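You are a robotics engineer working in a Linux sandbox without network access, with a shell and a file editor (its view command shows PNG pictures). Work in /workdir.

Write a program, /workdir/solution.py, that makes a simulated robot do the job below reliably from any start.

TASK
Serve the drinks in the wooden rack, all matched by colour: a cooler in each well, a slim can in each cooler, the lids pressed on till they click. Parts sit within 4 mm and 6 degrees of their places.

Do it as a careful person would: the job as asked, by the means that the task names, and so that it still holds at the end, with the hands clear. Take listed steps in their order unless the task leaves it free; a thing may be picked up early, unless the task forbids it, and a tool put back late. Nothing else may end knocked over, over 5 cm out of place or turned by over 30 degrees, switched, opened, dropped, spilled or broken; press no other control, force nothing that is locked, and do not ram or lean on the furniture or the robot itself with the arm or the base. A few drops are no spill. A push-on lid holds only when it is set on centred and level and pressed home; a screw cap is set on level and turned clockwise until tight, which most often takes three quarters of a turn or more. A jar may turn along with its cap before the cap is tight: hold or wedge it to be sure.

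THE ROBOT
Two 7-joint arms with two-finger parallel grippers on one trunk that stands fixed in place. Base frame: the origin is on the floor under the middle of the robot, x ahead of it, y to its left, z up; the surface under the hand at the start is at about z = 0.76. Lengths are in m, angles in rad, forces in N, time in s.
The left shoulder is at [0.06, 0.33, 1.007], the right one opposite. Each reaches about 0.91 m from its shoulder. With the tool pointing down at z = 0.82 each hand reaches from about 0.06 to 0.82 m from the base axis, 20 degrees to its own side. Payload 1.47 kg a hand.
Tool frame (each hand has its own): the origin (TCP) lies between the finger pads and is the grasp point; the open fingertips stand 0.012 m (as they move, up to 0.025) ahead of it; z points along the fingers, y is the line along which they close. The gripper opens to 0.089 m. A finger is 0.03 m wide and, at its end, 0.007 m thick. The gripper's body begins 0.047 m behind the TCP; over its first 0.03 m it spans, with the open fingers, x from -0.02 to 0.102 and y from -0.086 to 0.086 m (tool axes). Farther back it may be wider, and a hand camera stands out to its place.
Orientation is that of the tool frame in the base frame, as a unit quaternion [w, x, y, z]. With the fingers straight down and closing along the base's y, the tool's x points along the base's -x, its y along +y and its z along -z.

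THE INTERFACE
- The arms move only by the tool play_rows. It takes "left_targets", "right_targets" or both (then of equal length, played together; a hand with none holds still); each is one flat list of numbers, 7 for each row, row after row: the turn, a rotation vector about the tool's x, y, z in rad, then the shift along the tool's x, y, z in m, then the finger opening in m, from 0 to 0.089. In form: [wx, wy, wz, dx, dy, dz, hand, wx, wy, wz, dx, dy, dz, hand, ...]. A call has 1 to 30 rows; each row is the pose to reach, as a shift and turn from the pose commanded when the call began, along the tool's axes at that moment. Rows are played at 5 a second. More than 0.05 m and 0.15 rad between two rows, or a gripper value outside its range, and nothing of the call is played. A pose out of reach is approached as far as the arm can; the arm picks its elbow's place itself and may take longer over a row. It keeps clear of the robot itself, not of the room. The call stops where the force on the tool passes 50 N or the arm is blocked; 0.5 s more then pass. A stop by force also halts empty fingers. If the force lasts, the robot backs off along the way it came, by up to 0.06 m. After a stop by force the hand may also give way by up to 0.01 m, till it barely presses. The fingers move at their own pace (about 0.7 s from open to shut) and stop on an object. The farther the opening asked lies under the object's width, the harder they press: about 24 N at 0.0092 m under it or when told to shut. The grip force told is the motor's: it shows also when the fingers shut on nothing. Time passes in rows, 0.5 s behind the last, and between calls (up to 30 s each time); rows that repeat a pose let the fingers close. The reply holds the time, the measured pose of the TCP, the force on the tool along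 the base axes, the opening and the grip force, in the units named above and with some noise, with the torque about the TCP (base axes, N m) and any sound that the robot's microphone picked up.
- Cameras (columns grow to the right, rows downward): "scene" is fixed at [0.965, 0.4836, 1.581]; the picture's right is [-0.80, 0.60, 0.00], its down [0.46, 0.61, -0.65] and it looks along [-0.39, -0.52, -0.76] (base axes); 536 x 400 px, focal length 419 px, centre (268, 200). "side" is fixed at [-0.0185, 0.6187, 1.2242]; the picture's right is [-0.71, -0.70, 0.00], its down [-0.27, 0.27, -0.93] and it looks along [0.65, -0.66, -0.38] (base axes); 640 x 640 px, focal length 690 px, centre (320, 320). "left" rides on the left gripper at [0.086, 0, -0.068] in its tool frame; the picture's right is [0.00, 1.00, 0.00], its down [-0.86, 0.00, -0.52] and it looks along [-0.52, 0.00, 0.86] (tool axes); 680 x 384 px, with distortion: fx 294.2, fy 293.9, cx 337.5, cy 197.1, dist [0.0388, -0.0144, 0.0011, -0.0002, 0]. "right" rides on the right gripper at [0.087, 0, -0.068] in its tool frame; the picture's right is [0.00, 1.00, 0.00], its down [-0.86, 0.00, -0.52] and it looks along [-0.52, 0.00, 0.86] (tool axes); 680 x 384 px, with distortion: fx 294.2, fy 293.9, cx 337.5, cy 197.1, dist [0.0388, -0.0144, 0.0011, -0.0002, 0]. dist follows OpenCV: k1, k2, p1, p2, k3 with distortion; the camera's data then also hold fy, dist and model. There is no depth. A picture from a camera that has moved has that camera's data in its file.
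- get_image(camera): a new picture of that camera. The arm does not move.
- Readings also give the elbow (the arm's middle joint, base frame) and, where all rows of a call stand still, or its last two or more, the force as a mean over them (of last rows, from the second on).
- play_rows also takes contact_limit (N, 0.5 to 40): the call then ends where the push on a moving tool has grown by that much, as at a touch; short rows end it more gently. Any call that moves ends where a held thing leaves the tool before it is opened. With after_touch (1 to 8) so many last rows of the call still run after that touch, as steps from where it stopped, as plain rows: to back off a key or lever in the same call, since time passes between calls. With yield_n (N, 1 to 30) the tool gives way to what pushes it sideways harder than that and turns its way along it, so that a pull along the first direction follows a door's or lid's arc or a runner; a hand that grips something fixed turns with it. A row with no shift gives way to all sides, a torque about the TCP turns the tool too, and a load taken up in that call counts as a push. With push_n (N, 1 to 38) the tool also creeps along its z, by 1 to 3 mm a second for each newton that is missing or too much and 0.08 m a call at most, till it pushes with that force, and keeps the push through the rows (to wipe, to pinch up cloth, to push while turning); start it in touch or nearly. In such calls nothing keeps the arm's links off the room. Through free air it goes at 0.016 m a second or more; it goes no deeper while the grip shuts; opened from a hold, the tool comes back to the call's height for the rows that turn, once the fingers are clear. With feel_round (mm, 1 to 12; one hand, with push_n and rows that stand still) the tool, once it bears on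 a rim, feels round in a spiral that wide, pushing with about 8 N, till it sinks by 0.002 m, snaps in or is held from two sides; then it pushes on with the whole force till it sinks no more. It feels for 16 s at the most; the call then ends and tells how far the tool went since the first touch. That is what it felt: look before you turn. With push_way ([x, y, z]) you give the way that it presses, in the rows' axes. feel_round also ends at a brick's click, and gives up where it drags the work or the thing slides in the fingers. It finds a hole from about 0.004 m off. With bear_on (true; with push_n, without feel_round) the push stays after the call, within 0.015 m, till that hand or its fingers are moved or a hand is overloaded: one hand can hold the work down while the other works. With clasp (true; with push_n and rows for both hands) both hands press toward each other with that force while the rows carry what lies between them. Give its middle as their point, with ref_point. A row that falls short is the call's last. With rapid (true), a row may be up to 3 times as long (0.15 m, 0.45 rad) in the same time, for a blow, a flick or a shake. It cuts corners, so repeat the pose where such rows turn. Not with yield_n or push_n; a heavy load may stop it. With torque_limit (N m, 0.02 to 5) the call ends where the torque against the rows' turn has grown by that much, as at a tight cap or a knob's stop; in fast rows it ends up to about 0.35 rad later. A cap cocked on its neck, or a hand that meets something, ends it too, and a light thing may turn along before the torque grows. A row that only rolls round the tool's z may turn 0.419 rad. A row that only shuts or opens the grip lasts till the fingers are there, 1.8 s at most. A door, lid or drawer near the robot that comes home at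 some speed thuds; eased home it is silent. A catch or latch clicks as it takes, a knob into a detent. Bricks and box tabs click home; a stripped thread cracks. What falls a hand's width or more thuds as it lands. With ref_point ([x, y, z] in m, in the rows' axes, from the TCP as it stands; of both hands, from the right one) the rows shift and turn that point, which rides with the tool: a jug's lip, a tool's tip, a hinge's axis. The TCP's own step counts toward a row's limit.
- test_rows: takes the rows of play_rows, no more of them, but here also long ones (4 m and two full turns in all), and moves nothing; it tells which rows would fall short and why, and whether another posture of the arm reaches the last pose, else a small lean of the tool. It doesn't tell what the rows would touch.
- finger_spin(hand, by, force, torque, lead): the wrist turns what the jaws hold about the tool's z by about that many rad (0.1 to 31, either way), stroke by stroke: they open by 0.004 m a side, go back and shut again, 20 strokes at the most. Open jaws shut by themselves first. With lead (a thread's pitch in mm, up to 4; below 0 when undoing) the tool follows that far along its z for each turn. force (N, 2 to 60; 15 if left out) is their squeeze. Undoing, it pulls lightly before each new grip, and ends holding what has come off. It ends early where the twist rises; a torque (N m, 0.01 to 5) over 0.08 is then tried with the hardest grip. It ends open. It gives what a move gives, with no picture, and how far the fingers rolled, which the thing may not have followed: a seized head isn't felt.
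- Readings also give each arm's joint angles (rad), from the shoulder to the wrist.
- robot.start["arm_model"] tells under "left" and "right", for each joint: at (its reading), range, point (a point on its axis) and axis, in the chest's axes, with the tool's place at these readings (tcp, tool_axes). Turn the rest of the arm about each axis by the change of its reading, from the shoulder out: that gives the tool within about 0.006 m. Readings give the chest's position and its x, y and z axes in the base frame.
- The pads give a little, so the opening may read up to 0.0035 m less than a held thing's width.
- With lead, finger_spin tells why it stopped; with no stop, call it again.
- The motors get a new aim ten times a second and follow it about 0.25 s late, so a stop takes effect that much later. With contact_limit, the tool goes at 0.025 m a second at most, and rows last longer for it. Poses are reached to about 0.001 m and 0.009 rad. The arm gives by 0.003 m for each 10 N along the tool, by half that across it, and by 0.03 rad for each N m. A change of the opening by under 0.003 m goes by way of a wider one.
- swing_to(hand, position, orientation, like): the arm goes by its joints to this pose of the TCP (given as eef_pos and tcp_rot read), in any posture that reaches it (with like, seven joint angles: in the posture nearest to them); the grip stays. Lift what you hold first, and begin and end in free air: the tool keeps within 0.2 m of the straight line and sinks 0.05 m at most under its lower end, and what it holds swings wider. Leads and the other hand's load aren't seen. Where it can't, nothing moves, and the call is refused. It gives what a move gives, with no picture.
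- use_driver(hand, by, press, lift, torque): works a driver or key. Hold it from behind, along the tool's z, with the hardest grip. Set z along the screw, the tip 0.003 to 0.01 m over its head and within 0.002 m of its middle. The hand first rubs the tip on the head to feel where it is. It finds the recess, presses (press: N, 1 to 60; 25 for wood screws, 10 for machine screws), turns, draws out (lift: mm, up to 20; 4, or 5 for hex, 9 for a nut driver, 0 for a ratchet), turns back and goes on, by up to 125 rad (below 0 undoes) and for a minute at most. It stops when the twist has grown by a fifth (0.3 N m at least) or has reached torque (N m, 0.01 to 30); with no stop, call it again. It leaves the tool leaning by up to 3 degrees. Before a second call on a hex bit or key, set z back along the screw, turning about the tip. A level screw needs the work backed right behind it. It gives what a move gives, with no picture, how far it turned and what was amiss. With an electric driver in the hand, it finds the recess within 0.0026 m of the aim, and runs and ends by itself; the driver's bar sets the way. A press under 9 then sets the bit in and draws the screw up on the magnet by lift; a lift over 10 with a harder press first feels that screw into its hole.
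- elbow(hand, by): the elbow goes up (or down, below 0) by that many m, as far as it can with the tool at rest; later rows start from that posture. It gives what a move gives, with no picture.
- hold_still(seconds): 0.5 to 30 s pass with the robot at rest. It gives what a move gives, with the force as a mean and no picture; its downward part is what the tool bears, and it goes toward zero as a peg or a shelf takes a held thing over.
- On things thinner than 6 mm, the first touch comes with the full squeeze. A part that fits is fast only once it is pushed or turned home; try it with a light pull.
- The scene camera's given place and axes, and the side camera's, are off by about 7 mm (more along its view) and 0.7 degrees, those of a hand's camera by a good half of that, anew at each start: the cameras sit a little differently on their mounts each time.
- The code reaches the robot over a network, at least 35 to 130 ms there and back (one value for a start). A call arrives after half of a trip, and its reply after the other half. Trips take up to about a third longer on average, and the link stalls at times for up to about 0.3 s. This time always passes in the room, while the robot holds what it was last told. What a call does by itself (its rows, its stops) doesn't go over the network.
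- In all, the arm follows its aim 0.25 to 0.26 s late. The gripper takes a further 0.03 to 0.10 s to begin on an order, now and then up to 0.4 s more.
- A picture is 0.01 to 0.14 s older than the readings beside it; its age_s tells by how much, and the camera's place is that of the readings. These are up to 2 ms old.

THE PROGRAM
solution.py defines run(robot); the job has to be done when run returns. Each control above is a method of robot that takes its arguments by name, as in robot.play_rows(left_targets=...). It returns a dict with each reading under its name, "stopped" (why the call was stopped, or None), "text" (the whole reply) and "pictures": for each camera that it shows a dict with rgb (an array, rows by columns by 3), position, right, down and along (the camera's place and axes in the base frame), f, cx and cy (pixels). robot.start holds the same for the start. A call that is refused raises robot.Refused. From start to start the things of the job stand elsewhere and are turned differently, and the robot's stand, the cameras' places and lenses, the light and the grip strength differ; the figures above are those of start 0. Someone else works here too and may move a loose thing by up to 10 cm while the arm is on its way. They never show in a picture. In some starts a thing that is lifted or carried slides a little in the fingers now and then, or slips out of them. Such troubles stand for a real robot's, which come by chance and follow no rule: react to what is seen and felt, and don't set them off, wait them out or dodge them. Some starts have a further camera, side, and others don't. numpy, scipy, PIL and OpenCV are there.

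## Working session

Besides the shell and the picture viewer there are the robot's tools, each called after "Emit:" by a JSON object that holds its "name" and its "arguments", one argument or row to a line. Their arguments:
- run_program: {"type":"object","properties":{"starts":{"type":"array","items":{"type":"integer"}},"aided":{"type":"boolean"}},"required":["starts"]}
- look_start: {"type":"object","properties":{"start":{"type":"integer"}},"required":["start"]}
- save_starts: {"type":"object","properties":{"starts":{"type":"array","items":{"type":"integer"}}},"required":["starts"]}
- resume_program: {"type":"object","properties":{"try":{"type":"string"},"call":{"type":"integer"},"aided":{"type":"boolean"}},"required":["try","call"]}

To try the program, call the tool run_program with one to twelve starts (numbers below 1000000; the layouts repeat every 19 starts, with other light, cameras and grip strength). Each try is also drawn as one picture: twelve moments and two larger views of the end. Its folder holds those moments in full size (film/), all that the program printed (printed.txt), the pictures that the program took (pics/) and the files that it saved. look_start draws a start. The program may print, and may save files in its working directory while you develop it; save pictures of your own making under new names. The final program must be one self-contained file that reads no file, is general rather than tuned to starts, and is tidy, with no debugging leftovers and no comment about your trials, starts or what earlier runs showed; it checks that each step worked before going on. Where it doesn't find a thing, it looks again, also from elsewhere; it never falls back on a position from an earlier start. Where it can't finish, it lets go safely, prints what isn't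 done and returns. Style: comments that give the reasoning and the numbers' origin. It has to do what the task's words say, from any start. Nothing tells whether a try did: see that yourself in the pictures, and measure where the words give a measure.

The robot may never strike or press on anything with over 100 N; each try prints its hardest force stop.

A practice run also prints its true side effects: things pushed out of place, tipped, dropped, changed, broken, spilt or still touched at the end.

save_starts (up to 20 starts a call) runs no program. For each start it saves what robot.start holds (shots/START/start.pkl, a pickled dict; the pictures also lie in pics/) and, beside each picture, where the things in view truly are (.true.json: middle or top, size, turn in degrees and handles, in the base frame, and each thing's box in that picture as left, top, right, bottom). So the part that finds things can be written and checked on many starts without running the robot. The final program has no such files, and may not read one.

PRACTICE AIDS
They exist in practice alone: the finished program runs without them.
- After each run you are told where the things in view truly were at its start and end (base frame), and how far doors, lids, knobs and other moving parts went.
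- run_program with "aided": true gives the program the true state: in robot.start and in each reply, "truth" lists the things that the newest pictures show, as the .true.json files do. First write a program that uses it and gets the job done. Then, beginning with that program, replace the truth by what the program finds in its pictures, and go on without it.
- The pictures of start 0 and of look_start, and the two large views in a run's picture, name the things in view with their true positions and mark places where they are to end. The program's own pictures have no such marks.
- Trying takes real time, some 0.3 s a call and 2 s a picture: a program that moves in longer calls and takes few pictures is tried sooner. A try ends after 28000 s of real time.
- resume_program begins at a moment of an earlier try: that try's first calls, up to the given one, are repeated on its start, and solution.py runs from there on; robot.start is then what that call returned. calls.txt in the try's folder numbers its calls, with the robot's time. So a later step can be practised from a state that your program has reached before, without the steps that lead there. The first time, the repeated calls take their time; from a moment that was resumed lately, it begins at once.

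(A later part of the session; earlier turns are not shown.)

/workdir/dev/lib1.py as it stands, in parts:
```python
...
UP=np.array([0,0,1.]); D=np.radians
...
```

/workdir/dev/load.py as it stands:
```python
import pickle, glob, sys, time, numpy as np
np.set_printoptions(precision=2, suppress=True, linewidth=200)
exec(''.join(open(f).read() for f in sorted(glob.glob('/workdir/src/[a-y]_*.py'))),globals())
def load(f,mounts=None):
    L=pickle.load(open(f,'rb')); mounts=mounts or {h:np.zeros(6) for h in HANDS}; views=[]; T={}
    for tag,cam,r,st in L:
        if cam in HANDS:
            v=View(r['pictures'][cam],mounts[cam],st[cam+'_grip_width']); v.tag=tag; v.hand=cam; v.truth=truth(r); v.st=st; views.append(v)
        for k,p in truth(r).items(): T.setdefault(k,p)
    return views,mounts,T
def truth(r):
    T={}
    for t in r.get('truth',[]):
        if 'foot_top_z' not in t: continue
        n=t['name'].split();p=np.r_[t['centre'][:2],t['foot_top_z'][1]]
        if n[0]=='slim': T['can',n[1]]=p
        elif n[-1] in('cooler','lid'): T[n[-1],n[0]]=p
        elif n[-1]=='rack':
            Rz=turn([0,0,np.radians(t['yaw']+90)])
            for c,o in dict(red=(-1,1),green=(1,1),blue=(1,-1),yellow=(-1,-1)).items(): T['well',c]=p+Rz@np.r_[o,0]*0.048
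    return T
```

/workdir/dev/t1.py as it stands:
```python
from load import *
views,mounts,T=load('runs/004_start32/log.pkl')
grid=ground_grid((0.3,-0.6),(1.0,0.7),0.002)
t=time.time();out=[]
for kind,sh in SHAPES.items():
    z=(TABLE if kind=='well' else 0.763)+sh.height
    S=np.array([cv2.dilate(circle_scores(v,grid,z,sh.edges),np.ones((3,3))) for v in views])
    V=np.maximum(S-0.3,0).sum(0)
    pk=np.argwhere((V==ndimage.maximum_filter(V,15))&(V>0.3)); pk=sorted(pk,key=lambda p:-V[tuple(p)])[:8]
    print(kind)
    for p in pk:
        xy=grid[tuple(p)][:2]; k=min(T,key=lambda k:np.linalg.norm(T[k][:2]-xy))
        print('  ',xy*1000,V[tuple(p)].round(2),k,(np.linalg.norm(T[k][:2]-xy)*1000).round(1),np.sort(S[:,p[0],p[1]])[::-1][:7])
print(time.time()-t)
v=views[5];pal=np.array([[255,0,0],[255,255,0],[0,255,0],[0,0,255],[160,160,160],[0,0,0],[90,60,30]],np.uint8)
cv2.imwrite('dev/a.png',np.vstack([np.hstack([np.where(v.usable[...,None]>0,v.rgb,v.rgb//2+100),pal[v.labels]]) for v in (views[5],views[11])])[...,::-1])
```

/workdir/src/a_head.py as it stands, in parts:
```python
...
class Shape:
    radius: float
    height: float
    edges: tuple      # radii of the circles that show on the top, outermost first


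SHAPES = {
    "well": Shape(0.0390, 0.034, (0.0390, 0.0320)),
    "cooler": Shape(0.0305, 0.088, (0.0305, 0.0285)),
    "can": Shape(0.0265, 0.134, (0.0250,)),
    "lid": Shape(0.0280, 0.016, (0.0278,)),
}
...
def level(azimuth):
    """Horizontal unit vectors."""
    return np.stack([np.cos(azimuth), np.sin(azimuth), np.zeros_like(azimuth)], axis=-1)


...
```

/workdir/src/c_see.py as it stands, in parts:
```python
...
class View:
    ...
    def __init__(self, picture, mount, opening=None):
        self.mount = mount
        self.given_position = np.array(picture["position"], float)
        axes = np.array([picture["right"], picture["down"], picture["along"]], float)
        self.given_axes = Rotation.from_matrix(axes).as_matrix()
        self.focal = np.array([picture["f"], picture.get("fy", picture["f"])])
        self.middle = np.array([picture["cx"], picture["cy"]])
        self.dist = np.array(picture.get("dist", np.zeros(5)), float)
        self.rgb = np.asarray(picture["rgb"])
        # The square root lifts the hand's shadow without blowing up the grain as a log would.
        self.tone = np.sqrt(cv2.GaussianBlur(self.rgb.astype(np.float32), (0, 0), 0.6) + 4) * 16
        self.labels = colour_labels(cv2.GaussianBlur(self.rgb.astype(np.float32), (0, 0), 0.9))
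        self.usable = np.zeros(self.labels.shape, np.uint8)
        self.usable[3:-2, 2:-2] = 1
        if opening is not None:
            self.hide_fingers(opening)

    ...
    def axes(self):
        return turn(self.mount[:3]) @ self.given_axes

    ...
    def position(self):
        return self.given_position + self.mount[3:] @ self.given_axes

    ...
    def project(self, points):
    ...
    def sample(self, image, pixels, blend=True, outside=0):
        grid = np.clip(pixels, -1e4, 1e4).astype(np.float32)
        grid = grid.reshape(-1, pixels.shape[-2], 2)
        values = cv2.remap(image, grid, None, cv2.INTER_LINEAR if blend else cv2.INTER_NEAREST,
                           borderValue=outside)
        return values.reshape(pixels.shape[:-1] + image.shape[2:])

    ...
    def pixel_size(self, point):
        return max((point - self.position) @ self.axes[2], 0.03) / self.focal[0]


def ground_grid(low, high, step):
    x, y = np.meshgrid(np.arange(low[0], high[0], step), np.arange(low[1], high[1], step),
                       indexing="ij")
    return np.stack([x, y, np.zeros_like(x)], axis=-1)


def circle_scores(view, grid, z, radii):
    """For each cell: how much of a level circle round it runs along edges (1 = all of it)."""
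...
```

View /workdir/dev/a.png

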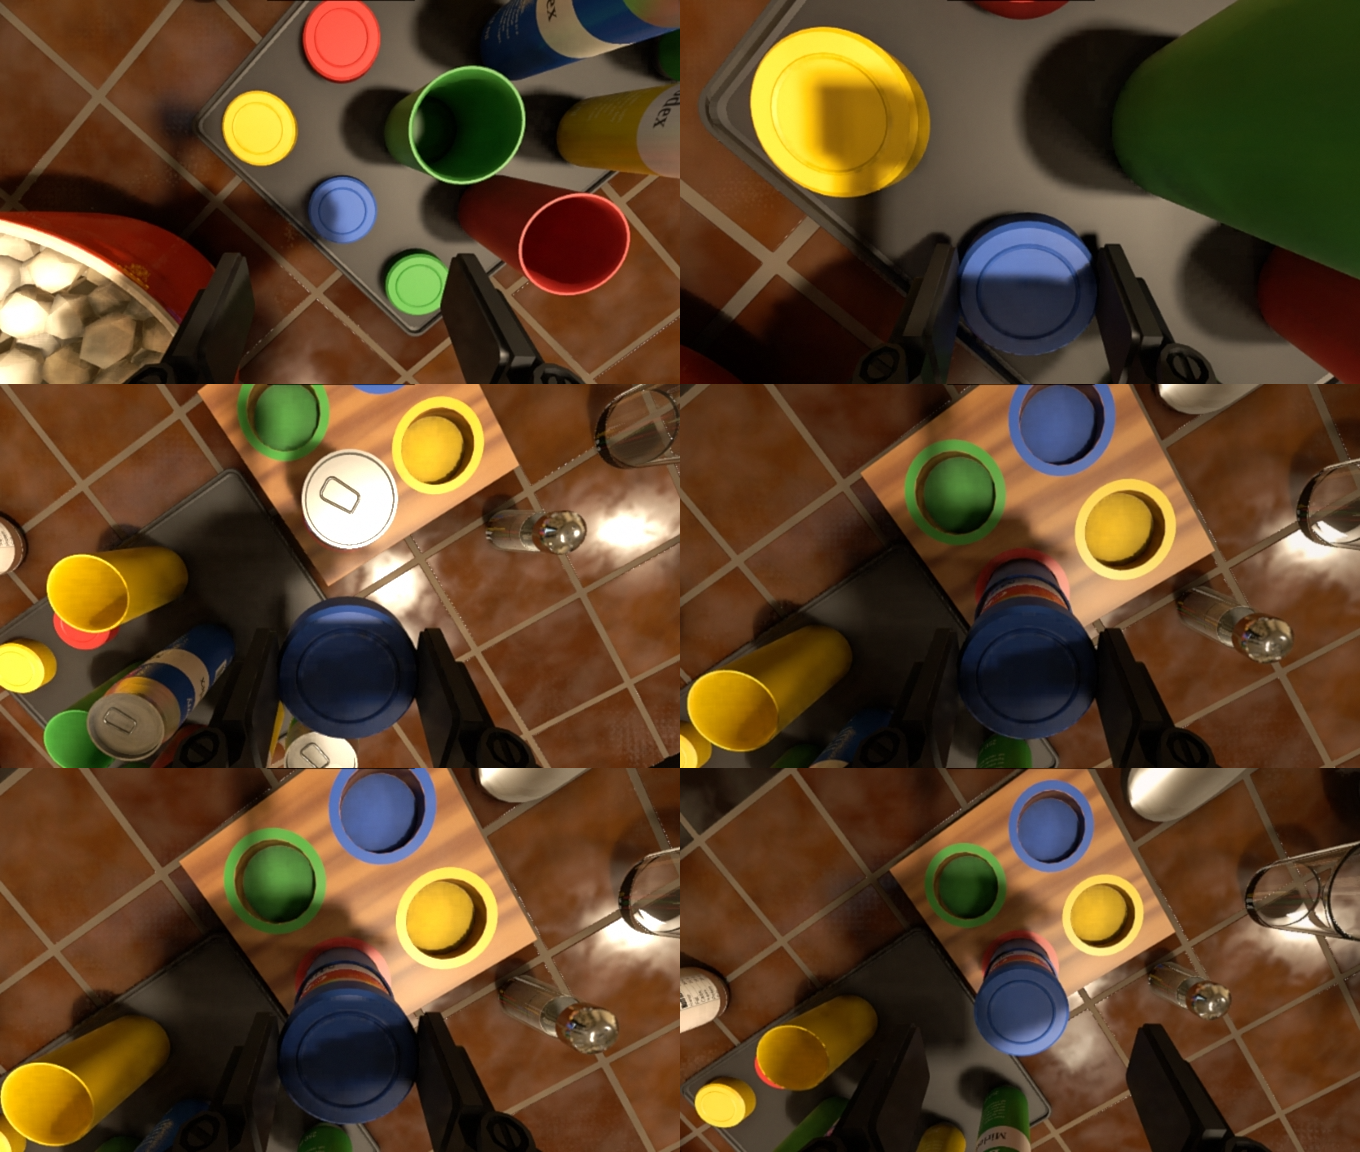

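```bash
cd /workdir; python3 dev/t1.py
```

```text
well
   [ 698. -228.] 4.61 ('well', 'yellow') 2.2 [0.93 0.91 0.91 0.91 0.89 0.83 0.8 ]
   [ 698. -132.] 4.53 ('well', 'red') 2.2 [0.8  0.8  0.8  0.8  0.79 0.79 0.75]
   [ 794. -228.] 4.42 ('well', 'blue') 2.2 [0.91 0.9  0.89 0.89 0.88 0.78 0.66]
   [ 794. -132.] 4.31 ('well', 'green') 2.2 [0.85 0.85 0.84 0.84 0.82 0.78 0.75]
   [734. -18.] 1.02 ('cooler', 'blue') 1.4 [0.69 0.57 0.48 0.39 0.39 0.28 0.21]
   [732. 246.] 0.85 ('lid', 'yellow') 7.1 [0.44 0.43 0.41 0.41 0.4  0.38 0.37]
   [644. 170.] 0.83 ('cooler', 'green') 8.0 [0.7  0.62 0.41 0.17 0.17 0.15 0.14]
   [644. 172.] 0.83 ('cooler', 'green') 10.0 [0.7  0.62 0.41 0.16 0.16 0.15 0.15]
cooler
   [734. -16.] 4.75 ('cooler', 'blue') 3.2 [0.91 0.89 0.88 0.87 0.86 0.86 0.77]
   [644. 164.] 4.5 ('cooler', 'green') 2.0 [0.89 0.87 0.87 0.87 0.82 0.82 0.72]
   [552. 166.] 3.91 ('cooler', 'red') 3.0 [0.91 0.9  0.9  0.9  0.86 0.84 0.57]
   [842. -14.] 3.51 ('cooler', 'yellow') 1.4 [0.9  0.89 0.88 0.83 0.79 0.67 0.64]
   [542.  66.] 1.54 ('can', 'yellow') 10.6 [0.94 0.92 0.43 0.41 0.35 0.21 0.17]
   [684.  80.] 1.41 ('can', 'blue') 7.2 [0.9  0.77 0.42 0.41 0.41 0.3  0.28]
   [616.  -6.] 1.26 ('can', 'red') 2.2 [0.63 0.56 0.55 0.47 0.46 0.39 0.28]
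   [872. 194.] 1.21 ('lid', 'yellow') 146.5 [0.86 0.79 0.41 0.35 0.15 0.12 0.  ]
can
   [676.  88.] 5.07 ('can', 'blue') 4.5 [0.98 0.96 0.96 0.95 0.94 0.9  0.9 ]
   [616.  -2.] 4.55 ('can', 'red') 2.2 [0.98 0.96 0.95 0.91 0.86 0.79 0.76]
   [550.  76.] 4.19 ('can', 'yellow') 3.0 [0.98 0.97 0.97 0.96 0.93 0.83 0.59]
   [532. -24.] 3.88 ('can', 'green') 2.2 [0.95 0.93 0.92 0.87 0.84 0.81 0.66]
   [852. 184.] 2.4 ('lid', 'yellow') 133.1 [0.9  0.81 0.79 0.73 0.63 0.34 0.  ]
   [ 670. -180.] 1.64 ('well', 'red') 53.3 [0.84 0.76 0.76 0.48 0.11 0.06 0.03]
   [ 670. -178.] 1.64 ('well', 'red') 51.6 [0.84 0.76 0.76 0.48 0.07 0.06 0.01]
   [554. 196.] 1.21 ('cooler', 'red') 33.1 [0.93 0.88 0.13 0.12 0.09 0.05 0.  ]
lid
   [736. 252.] 6.44 ('lid', 'yellow') 1.4 [0.97 0.97 0.97 0.95 0.94 0.93 0.93]
   [718. 174.] 5.95 ('lid', 'red') 3.2 [0.94 0.92 0.92 0.92 0.92 0.89 0.88]
   [656. 250.] 5.39 ('lid', 'blue') 2.8 [0.94 0.94 0.93 0.93 0.93 0.91 0.76]
   [552. 256.] 4.77 ('lid', 'green') 3.2 [0.93 0.92 0.92 0.88 0.86 0.85 0.8 ]
   [ 704. -132.] 3.88 ('well', 'red') 7.3 [0.8  0.75 0.74 0.73 0.71 0.71 0.71]
   [ 702. -228.] 3.52 ('well', 'yellow') 5.4 [0.86 0.81 0.76 0.73 0.73 0.7  0.64]
   [ 794. -226.] 3.4 ('well', 'blue') 4.1 [0.74 0.74 0.73 0.69 0.69 0.68 0.67]
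   [ 796. -132.] 3.4 ('well', 'green') 3.6 [0.76 0.75 0.7  0.69 0.68 0.67 0.66]
3.9047882556915283
```

```bash
cd /workdir; cat > src/d_fit.py <<'E'


# ---------------------------------------------------------------- circles

@dataclass
class Sighting:
    """A circle as one picture shows it: where the ray to its middle meets the assumed level."""
    view: View
    centre: np.ndarray
    scale: float        # seen size over true size; above 1 it stands higher than assumed
    support: float      # the share of the circle that has an edge on it

    def __post_init__(self):
        self.ray = self.view.axes @ (self.centre - self.view.position)

    def centre_at(self, z):
        ray = self.ray @ self.view.axes
        return self.view.position + ray * (z - self.view.position[2]) / ray[2]

    def height_by_size(self):
        eye = self.view.position[2]
        return eye - (eye - self.centre[2]) / self.scale


def edge_offsets(view, points, normals, reach):
    """The strongest edge across each point: (its offset along the normal, its strength)."""
    steps = np.linspace(-1, 1, 13) * reach
    size = view.pixel_size(points.mean(axis=0))
    lines = points[:, None] + steps[None, :, None] * normals[:, None]
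    half = 0.6 * size * normals[:, None]
    slope = np.linalg.norm(view.sample(view.tone, view.project(lines + half))
                           - view.sample(view.tone, view.project(lines - half)), axis=-1)
    peak = (slope[:, 1:-1] >= slope[:, :-2]) & (slope[:, 1:-1] > slope[:, 2:])
    best = 1 + np.argmax(slope[:, 1:-1] * peak * np.exp(-(steps[1:-1] / reach) ** 2), axis=1)
    rows = np.arange(len(points))
    before, top, after = (slope[rows, best + k] for k in (-1, 0, 1))
    shift = 0.5 * (before - after) / np.minimum(before - 2 * top + after, -1e-6)
    seen = view.sample(view.usable, view.project(lines), False).all(axis=1)
    return (steps[best] + np.clip(shift, -1, 1) * (steps[1] - steps[0]),
            top * (seen & peak[rows, best - 1]))


def sight(view, kind, guess, reach):
    """Finds this kind's top within `reach` of the guess and fits it to a tenth of a pixel."""
    radii = SHAPES[kind].edges
    if (guess - view.position) @ view.axes[2] < 0.04:
        return None
    size = view.pixel_size(guess)
    step = max(0.001, size)
    span = radii[0] + reach + 5 * step
    grid = ground_grid(guess[:2] - span, guess[:2] + span, step)
    scores = circle_scores(view, grid, guess[2], radii)
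    scores[np.linalg.norm(grid[..., :2] - guess[:2], axis=-1) > reach + step] = -1
    cell = np.unravel_index(scores.argmax(), scores.shape)
    if scores[cell] < 0.25:
        return None
    centre, scale = grid[cell] + guess[2] * UP, 1.0
    normals = np.tile(level(np.linspace(0, 2 * np.pi, 96, endpoint=False)), (len(radii), 1))
    radius = np.repeat(radii, 96)
    design = np.column_stack([normals[:, :2], radius / radii[0]])
    for window in (2.5, 2.0, 1.6, 1.6):
        points = centre + scale * radius[:, None] * normals
        offset, strength = edge_offsets(view, points, normals, window * size)
        trust = np.clip((strength - 2.5) / 8, 0, 1)
        change = np.zeros(3)
        for _ in range(4):
            miss = (offset - design @ change) / size
            weight = trust / (1 + (miss / 0.4) ** 2)
            # The last term holds the size where only an arc shows.
            change = np.linalg.solve(design.T @ (design * weight[:, None]) + np.diag([0.1, 0.1, 2]),
                                     design.T @ (weight * offset) - [0, 0, 2 * (scale - 1) * radii[0]])
        centre = centre + [change[0], change[1], 0]
        scale += change[2] / radii[0]
    on_edge = ((strength > 4) & (np.abs(miss) < 0.9)).reshape(len(radii), -1)
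    return Sighting(view, centre, scale, on_edge.any(axis=0).mean())


def ray_misses(sighting, point):
    """By how many pixels a point lies off the sighting's ray."""
    view = sighting.view
    local = view.axes @ (point - view.position)
    return (local[:2] / local[2] - sighting.ray[:2] / sighting.ray[2]) * view.focal


def triangulate(sightings, guess, height_spread):
    def misses(point):
        return np.concatenate([ray_misses(s, point) * s.support ** 2 for s in sightings]
                              + [[0.3 * (point[2] - guess[2]) / height_spread]])
    return least_squares(misses, guess, loss="cauchy", f_scale=0.7, x_scale=0.001).x


def calibrate(mounts, tracks):
    """Solves for both hand cameras' mounting errors. tracks: (point, its sightings)."""
    spread = np.tile([0.007] * 3 + [0.004] * 3, 2)       # as the cameras are specified
    seen = [(i, s) for i, (_, sightings) in enumerate(tracks) for s in sightings]
    index = np.array([i for i, _ in seen])
    hand = np.array([int(s.view.mount is mounts[HANDS[1]]) for _, s in seen])
    given_axes = np.array([s.view.given_axes for _, s in seen])
    given_position = np.array([s.view.given_position for _, s in seen])
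    flat = np.array([s.ray[:2] / s.ray[2] for _, s in seen])
    weight = np.array([s.view.focal * s.support ** 2 for _, s in seen])

    def misses(values):
        errors, points = values[:12].reshape(2, 6)[hand], values[12:].reshape(-1, 3)[index]
        local = np.einsum("nij,nj->ni", given_axes, points - given_position) - errors[:, 3:]
        local = Rotation.from_rotvec(errors[:, :3]).apply(local)
        return np.concatenate([((local[:, :2] / local[:, 2:] - flat) * weight).ravel(),
                               0.2 * values[:12] / spread])

    values = np.concatenate([mounts[h] for h in HANDS] + [point for point, _ in tracks])
    for tolerance in (2.0, 0.3):
        values = least_squares(misses, values, loss="cauchy", f_scale=tolerance, x_scale=0.001).x
    for k, name in enumerate(HANDS):
        mounts[name][:] = values[6 * k:6 * k + 6]
    return values[12:].reshape(-1, 3), np.median(np.abs(misses(values)[:-12]))
E
cat > dev/t2.py <<'E'
from load import *
prof={k:[] for k in SHAPES}
rr=np.arange(0.016,0.043,0.00025)
for f in sorted(glob.glob('runs/004*/log.pkl')):
    views,mounts,T=load(f)
    P=dict(T)
    for reach in (0.010,0.003):
        tracks=[]
        for k,p in P.items():
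            S=[s for s in (sight(v,k[0],p,reach) for v in views) if s and s.support>0.8]
            tracks.append((p,S))
        pts,med=calibrate(mounts,tracks); P=dict(zip(P,pts))
    print(f,'med',round(med,3),sum(len(t[1]) for t in tracks),{h:m*1000 for h,m in mounts.items()})
    for kind in SHAPES:
        ks=[k for k in T if k[0]==kind]
        E=np.array([(P[k]-T[k])*1000 for k in ks]); ss=[(s,P[k]) for k,t in zip(P,tracks) if k in ks for s in t[1]]
        print('  ',kind,'mean',E.mean(0),'sd',E.std(0),'scale',np.median([s.scale for s,p in ss]).round(4),'px',np.percentile([np.linalg.norm(ray_misses(s,p)) for s,p in ss],[50,90]))
        for s,p in ss:
            v=s.view;n=level(np.linspace(0,6.283,64));L=s.centre+rr[None,:,None]*n[:,None];h=0.0004*n[:,None]
            g=np.linalg.norm(v.sample(v.tone,v.project(L+h))-v.sample(v.tone,v.project(L-h)),axis=-1)
            prof[kind].append(np.median(g,0))
for k in prof:
    m=np.mean(prof[k],0);print(k,[(round(rr[i]*1000,2),round(float(m[i]),1)) for i in range(1,len(m)-1) if m[i]>m[i-1] and m[i]>=m[i+1] and m[i]>1.5])
E
time python3 dev/t2.py
```

```text
runs/004_start16/log.pkl med 0.115 117 {'left': array([-0.96, -2.57,  0.96, -0.9 , -0.62, -2.46]), 'right': array([ 2.3 , -1.85, -5.85, -3.57, -1.37,  2.72])}
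   well mean [-0.09  1.66  3.89] sd [0.13 0.16 0.12] scale 0.9913 px [0.15 0.35]
   cooler mean [0.74 0.94 3.77] sd [0.69 0.41 0.42] scale 0.9972 px [1.06 2.  ]
   can mean [-0.32  0.79  3.42] sd [0.09 0.03 0.14] scale 1.0014 px [0.2  0.39]
   lid mean [-0.81  1.04  0.97] sd [0.06 0.06 0.14] scale 1.0106 px [0.2  0.34]
runs/004_start3/log.pkl med 0.1 113 {'left': array([1.03, 7.48, 0.67, 0.54, 4.75, 1.3 ]), 'right': array([ 3.5 ,  4.08,  4.64,  4.18,  1.92, -1.59])}
   well mean [ 0.19 -0.72 -0.58] sd [0.32 0.28 0.11] scale 0.9924 px [0.15 0.2 ]
   cooler mean [ 0.59 -0.31 -1.53] sd [0.44 0.49 0.71] scale 0.991 px [0.43 1.6 ]
   can mean [ 0.28 -0.86 -1.36] sd [0.14 0.17 0.09] scale 0.9968 px [0.14 0.3 ]
   lid mean [-0.17 -0.72 -3.55] sd [0.17 0.23 0.18] scale 1.0026 px [0.19 0.44]
runs/004_start32/log.pkl med 0.099 120 {'left': array([-4.89,  2.38,  0.55,  1.84, -1.95, -7.45]), 'right': array([ 2.76, -4.53,  3.06, -1.83,  2.32, -3.08])}
   well mean [-0.27  0.02  4.15] sd [0.45 0.42 0.16] scale 0.9907 px [0.19 0.46]
   cooler mean [-0.05 -0.25  4.03] sd [0.67 0.38 0.52] scale 0.9949 px [0.45 1.6 ]
   can mean [-0.18 -0.3   3.99] sd [0.16 0.24 0.14] scale 1.0041 px [0.17 0.46]
   lid mean [-0.5  -0.58  2.08] sd [0.2  0.38 0.29] scale 1.007 px [0.18 0.34]
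runs/004_start53/log.pkl med 0.111 117 {'left': array([ 4.62, -2.95,  5.74,  1.12, -0.2 , -6.71]), 'right': array([-3.34, -2.22,  0.45, -5.43, -1.56,  0.1 ])}
   well mean [0.29 0.82 1.58] sd [0.06 0.08 0.17] scale 0.9912 px [0.18 0.43]
   cooler mean [1.23 0.8  1.1 ] sd [0.28 0.3  0.21] scale 0.9946 px [0.66 1.78]
   can mean [0.37 0.82 0.95] sd [0.06 0.04 0.23] scale 1.0057 px [0.15 0.43]
   lid mean [ 0.51  0.99 -1.01] sd [0.12 0.21 0.37] scale 1.011 px [0.23 0.41]
well [(np.float64(30.5), 23.8), (np.float64(39.25), 11.7)]
cooler [(np.float64(16.25), 2.1), (np.float64(18.75), 2.2), (np.float64(28.0), 25.4), (np.float64(30.5), 25.2), (np.float64(39.25), 1.8), (np.float64(39.75), 1.8), (np.float64(40.5), 1.8), (np.float64(41.5), 1.7)]
can [(np.float64(18.25), 2.0), (np.float64(21.75), 8.3), (np.float64(25.0), 45.9), (np.float64(29.75), 3.4), (np.float64(33.0), 2.9), (np.float64(34.5), 2.8), (np.float64(35.5), 2.8), (np.float64(36.0), 2.8), (np.float64(36.75), 2.8), (np.float64(37.5), 2.7), (np.float64(38.5), 2.7), (np.float64(39.75), 2.6), (np.float64(42.0), 2.3)]
lid [(np.float64(17.5), 3.6), (np.float64(20.25), 3.7), (np.float64(28.25), 20.1)]
real	0m12.143s
user	0m13.406s
sys	0m0.398s
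```

```bash
cd /workdir; python3 - <<'E'
s=open('src/d_fit.py').read()
a=s.index('def edge_offsets'); b=s.index('def ray_misses')
s=s[:a]+'''def line_offsets(view, points, normals, reach, width=0.0):
    """Seeks an edge across each point, or with a width a bright line: (offset, strength)."""
    steps = np.linspace(-1, 1, 13) * reach
    size = view.pixel_size(points.mean(axis=0))
    lines = points[:, None] + steps[None, :, None] * normals[:, None]
    half = max(0.85 * width, 1.7 * size if width else 0.6 * size) * normals[:, None]
    inner, on, outer = (view.sample(view.soft, view.project(lines + k * half)) for k in (-1, 0, 1))
    if width:
        response = (on - (inner + outer) / 2).max(axis=-1)
        contrast = 2 * np.minimum((on - inner).max(axis=-1), (on - outer).max(axis=-1))
    else:
        response = contrast = np.linalg.norm(outer - inner, axis=-1)
    peak = (response[:, 1:-1] >= response[:, :-2]) & (response[:, 1:-1] > response[:, 2:])
    best = 1 + np.argmax(response[:, 1:-1] * peak * np.exp(-(steps[1:-1] / reach) ** 2), axis=1)
    rows = np.arange(len(points))
    before, top, after = (response[rows, best + k] for k in (-1, 0, 1))
    shift = 0.5 * (before - after) / np.minimum(before - 2 * top + after, -1e-6)
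    seen = view.sample(view.usable, view.project(lines), False).all(axis=1)
    # Grain grows with the root of the brightness.
    strength = 8 * contrast[rows, best] / np.sqrt(on[rows, best].mean(axis=-1) + 10)
    return (steps[best] + np.clip(shift, -1, 1) * (steps[1] - steps[0]),
            strength * (seen & peak[rows, best - 1]))


def sight(view, kind, guess, reach):
    """Finds this kind's top within `reach` of the guess and fits it to a fraction of a pixel."""
    shape = SHAPES[kind]
    if (guess - view.position) @ view.axes[2] < 0.04:
        return None
    size = view.pixel_size(guess)
    step = max(0.001, size)
    span = shape.radius + reach + 5 * step
    grid = ground_grid(guess[:2] - span, guess[:2] + span, step)
    scores = circle_scores(view, grid, guess[2], shape.edges)
    scores[np.linalg.norm(grid[..., :2] - guess[:2], axis=-1) > reach + step] = -1
    cell = np.unravel_index(scores.argmax(), scores.shape)
    if scores[cell] < 0.25:
        return None
    centre, true_radius = grid[cell] + guess[2] * UP, shape.edges[0] - shape.wall / 2
    radius = true_radius
    normals = level(np.linspace(0, 2 * np.pi, 120, endpoint=False))
    design = np.column_stack([normals[:, :2], np.ones(len(normals))])
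    for window in (max(2.5 * size, 0.002), 2.5 * size, 2 * size, 2 * size):
        offset, strength = line_offsets(view, centre + radius * normals, normals, window, shape.wall)
        trust = np.clip((strength - 2.5) / 8, 0, 1)
        change = np.zeros(3)
        for tolerance in (2.0, 1.0, 0.5, 0.4):
            miss = (offset - design @ change) / size
            weight = trust / (1 + (miss / tolerance) ** 2) ** 2
            # The damping holds the size where only an arc shows.
            change = np.linalg.solve(design.T @ (design * weight[:, None]) + np.diag([0.1, 0.1, 2]),
                                     design.T @ (weight * offset) - [0, 0, 2 * (radius - true_radius)])
        centre = centre + [change[0], change[1], 0]
        radius += change[2]
    return Sighting(view, centre, radius / true_radius, np.mean((strength > 4) & (np.abs(miss) < 0.9)))


'''+s[b:]
open('src/d_fit.py','w').write(s)
s=open('src/c_see.py').read()
s=s.replace("""        # The square root lifts the hand's shadow without blowing up the grain as a log would.
        self.tone = np.sqrt(cv2.GaussianBlur(self.rgb.astype(np.float32), (0, 0), 0.6) + 4) * 16
""","""        self.soft = cv2.GaussianBlur(self.rgb.astype(np.float32), (0, 0), 0.6)
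        # The square root lifts the hand's shadow without blowing up the grain as a log would.
        self.tone = 16 * np.sqrt(self.soft + 4)
""")
open('src/c_see.py','w').write(s)
s=open('src/a_head.py').read()
s=s.replace("outermost first\n","outermost first\n    wall: float = 0.0  # a thin rim shows as a bright line of this width\n").replace("(0.0305, 0.0285))","(0.0305, 0.0283), 0.0022)").replace("(0.0390, 0.0320)","(0.0390, 0.0315)").replace("(0.0278,)","(0.0280,)")
open('src/a_head.py','w').write(s)
E
sed -i 's/ and m\[i\]>1.5/ and m[i]>3.4/; s/(round(rr\[i\]\*1000,2)/(round(float(rr[i])*1000,2)/' dev/t2.py; python3 dev/t2.py
```

```text
runs/004_start16/log.pkl med 0.088 116 {'left': array([-1.74, -2.95,  0.74, -1.08, -0.33, -2.16]), 'right': array([ 2.19, -2.42, -5.41, -3.86, -1.3 ,  2.96])}
   well mean [-0.12  1.74  3.52] sd [0.11 0.14 0.04] scale 1.0004 px [0.14 0.33]
   cooler mean [-0.67  0.96  2.84] sd [0.05 0.07 0.04] scale 0.9913 px [0.15 0.26]
   can mean [-0.44  0.88  3.11] sd [0.06 0.04 0.09] scale 0.9961 px [0.18 0.35]
   lid mean [-0.88  0.98  0.77] sd [0.06 0.06 0.14] scale 0.994 px [0.17 0.36]
runs/004_start3/log.pkl med 0.088 112 {'left': array([1.1 , 7.98, 1.14, 0.76, 4.7 , 1.4 ]), 'right': array([ 3.17,  4.51,  4.77,  4.4 ,  2.  , -1.39])}
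   well mean [ 0.3  -0.74 -1.02] sd [0.27 0.27 0.04] scale 1.0017 px [0.11 0.25]
   cooler mean [-0.22 -0.69 -1.52] sd [0.33 0.32 0.19] scale 0.9922 px [0.14 0.26]
   can mean [ 0.32 -0.93 -1.49] sd [0.13 0.18 0.12] scale 0.9928 px [0.16 0.33]
   lid mean [-0.21 -0.78 -3.46] sd [0.13 0.28 0.03] scale 0.9878 px [0.17 0.33]
runs/004_start32/log.pkl med 0.082 121 {'left': array([-5.36,  2.27,  0.52,  1.79, -1.96, -6.69]), 'right': array([ 3.9 , -4.77,  3.63, -1.76,  1.76, -2.46])}
   well mean [-0.07 -0.07  3.11] sd [0.4  0.4  0.11] scale 1.0008 px [0.17 0.42]
   cooler mean [-0.73 -0.63  3.08] sd [0.21 0.27 0.24] scale 0.9915 px [0.18 0.36]
   can mean [-0.08 -0.35  3.23] sd [0.19 0.24 0.13] scale 0.998 px [0.14 0.61]
   lid mean [-0.43 -0.71  1.45] sd [0.14 0.35 0.18] scale 0.9899 px [0.18 0.29]
runs/004_start53/log.pkl med 0.075 113 {'left': array([ 4.89, -2.57,  5.7 ,  1.13, -0.39, -6.06]), 'right': array([-2.49, -1.78,  0.29, -5.16, -2.04,  0.56])}
   well mean [0.5  0.82 0.48] sd [0.05 0.06 0.08] scale 1.0008 px [0.13 0.33]
   cooler mean [0.52 0.8  0.1 ] sd [0.04 0.11 0.06] scale 0.9923 px [0.11 0.3 ]
   can mean [0.51 0.88 0.33] sd [0.04 0.05 0.06] scale 0.9998 px [0.13 0.29]
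   lid mean [ 0.56  1.07 -1.63] sd [0.08 0.22 0.28] scale 0.9935 px [0.14 0.3 ]
well [(25.75, 4.1), (30.5, 24.1), (39.25, 11.7)]
cooler [(27.75, 28.9), (30.75, 29.1)]
can [(21.75, 8.0), (25.0, 46.7)]
lid [(17.5, 3.7), (20.25, 3.9), (28.0, 20.2)]
```

```bash
cd /workdir; ls; ls src dev runs; cat src/a_head.py src/b_grip.py
```

```text
dev
pics
runs
shots
solution.py
src
start0
dev:
a.png
b.png
geom.py
kin0.py
lg.sh
lib0.py
lib1.py
load.py
m0.png
m1.png
mont.py
stats.py
summ.py
t1.py
t2.py

runs:
002_start3
003_start3
004_start16
004_start3
004_start32
004_start53
005_start1
006_start1
007_start1

src:
a_head.py
b_grip.py
c_see.py
d_fit.py
"""Serve four drinks in the rack: coolers into wells, cans into coolers, lids onto cans.

Every part is an upright cylinder, so it is found as a level circle in the hand cameras'
pictures. Units are metres, radians and newtons; places are in the base frame.
"""
from dataclasses import dataclass

import cv2
import numpy as np
from scipy import ndimage
from scipy.optimize import least_squares
from scipy.spatial.transform import Rotation

UP = np.array([0.0, 0.0, 1.0])
COLOURS = ("red", "yellow", "green", "blue")
HANDS = ("left", "right")
SIDE = {"left": 1.0, "right": -1.0}


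@dataclass(frozen=True)
class Shape:
    radius: float
    height: float
    edges: tuple      # radii of the circles that show on the top, outermost first
    wall: float = 0.0  # a thin rim shows as a bright line of this width


SHAPES = {
    "well": Shape(0.0390, 0.034, (0.0390, 0.0315)),
    "cooler": Shape(0.0305, 0.088, (0.0305, 0.0283), 0.0022),
    "can": Shape(0.0265, 0.134, (0.0250,)),
    "lid": Shape(0.0280, 0.016, (0.0280,)),
}
TABLE = 0.76
TRAY = 0.765


def turn(vector):
    return Rotation.from_rotvec(vector).as_matrix()


def turn_between(a, b):
    """The rotation vector, in a's axes, that takes orientation a to b."""
    return Rotation.from_matrix(a.T @ b).as_rotvec()


def unit(v):
    return v / np.maximum(np.linalg.norm(v, axis=-1, keepdims=True), 1e-9)


def level(azimuth):
    """Horizontal unit vectors."""
    return np.stack([np.cos(azimuth), np.sin(azimuth), np.zeros_like(azimuth)], axis=-1)


def at_height(point, z):
    return np.array([point[0], point[1], z])


# ---------------------------------------------------------------- the hand's shape

OPEN = 0.089
CAMERA = np.array([0.086, 0.0, -0.068])


def finger_tip(opening):
    """How far the fingertips stand ahead of the TCP: they ride on 55 mm parallel links."""
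    return np.sqrt(0.055 ** 2 - (opening / 2 - 0.009) ** 2) - 0.030


def finger_outline(opening):
    """The outer side of one finger, from its tip to the knuckle, as (y, z) in tool axes."""
    half, tip = opening / 2, finger_tip(opening)
    knuckle = (np.interp(opening, (0.0, 0.07, OPEN), (0.054, 0.082, 0.086)),
               np.interp(opening, (0.0, 0.07, OPEN), (-0.038, -0.056, -0.066)))
    return np.array([(half, tip), (half + 0.007, tip), (half + 0.0135, tip - 0.011),
                     (half + 0.0135, tip - 0.040), (half + 0.020, tip - 0.047), knuckle])
```

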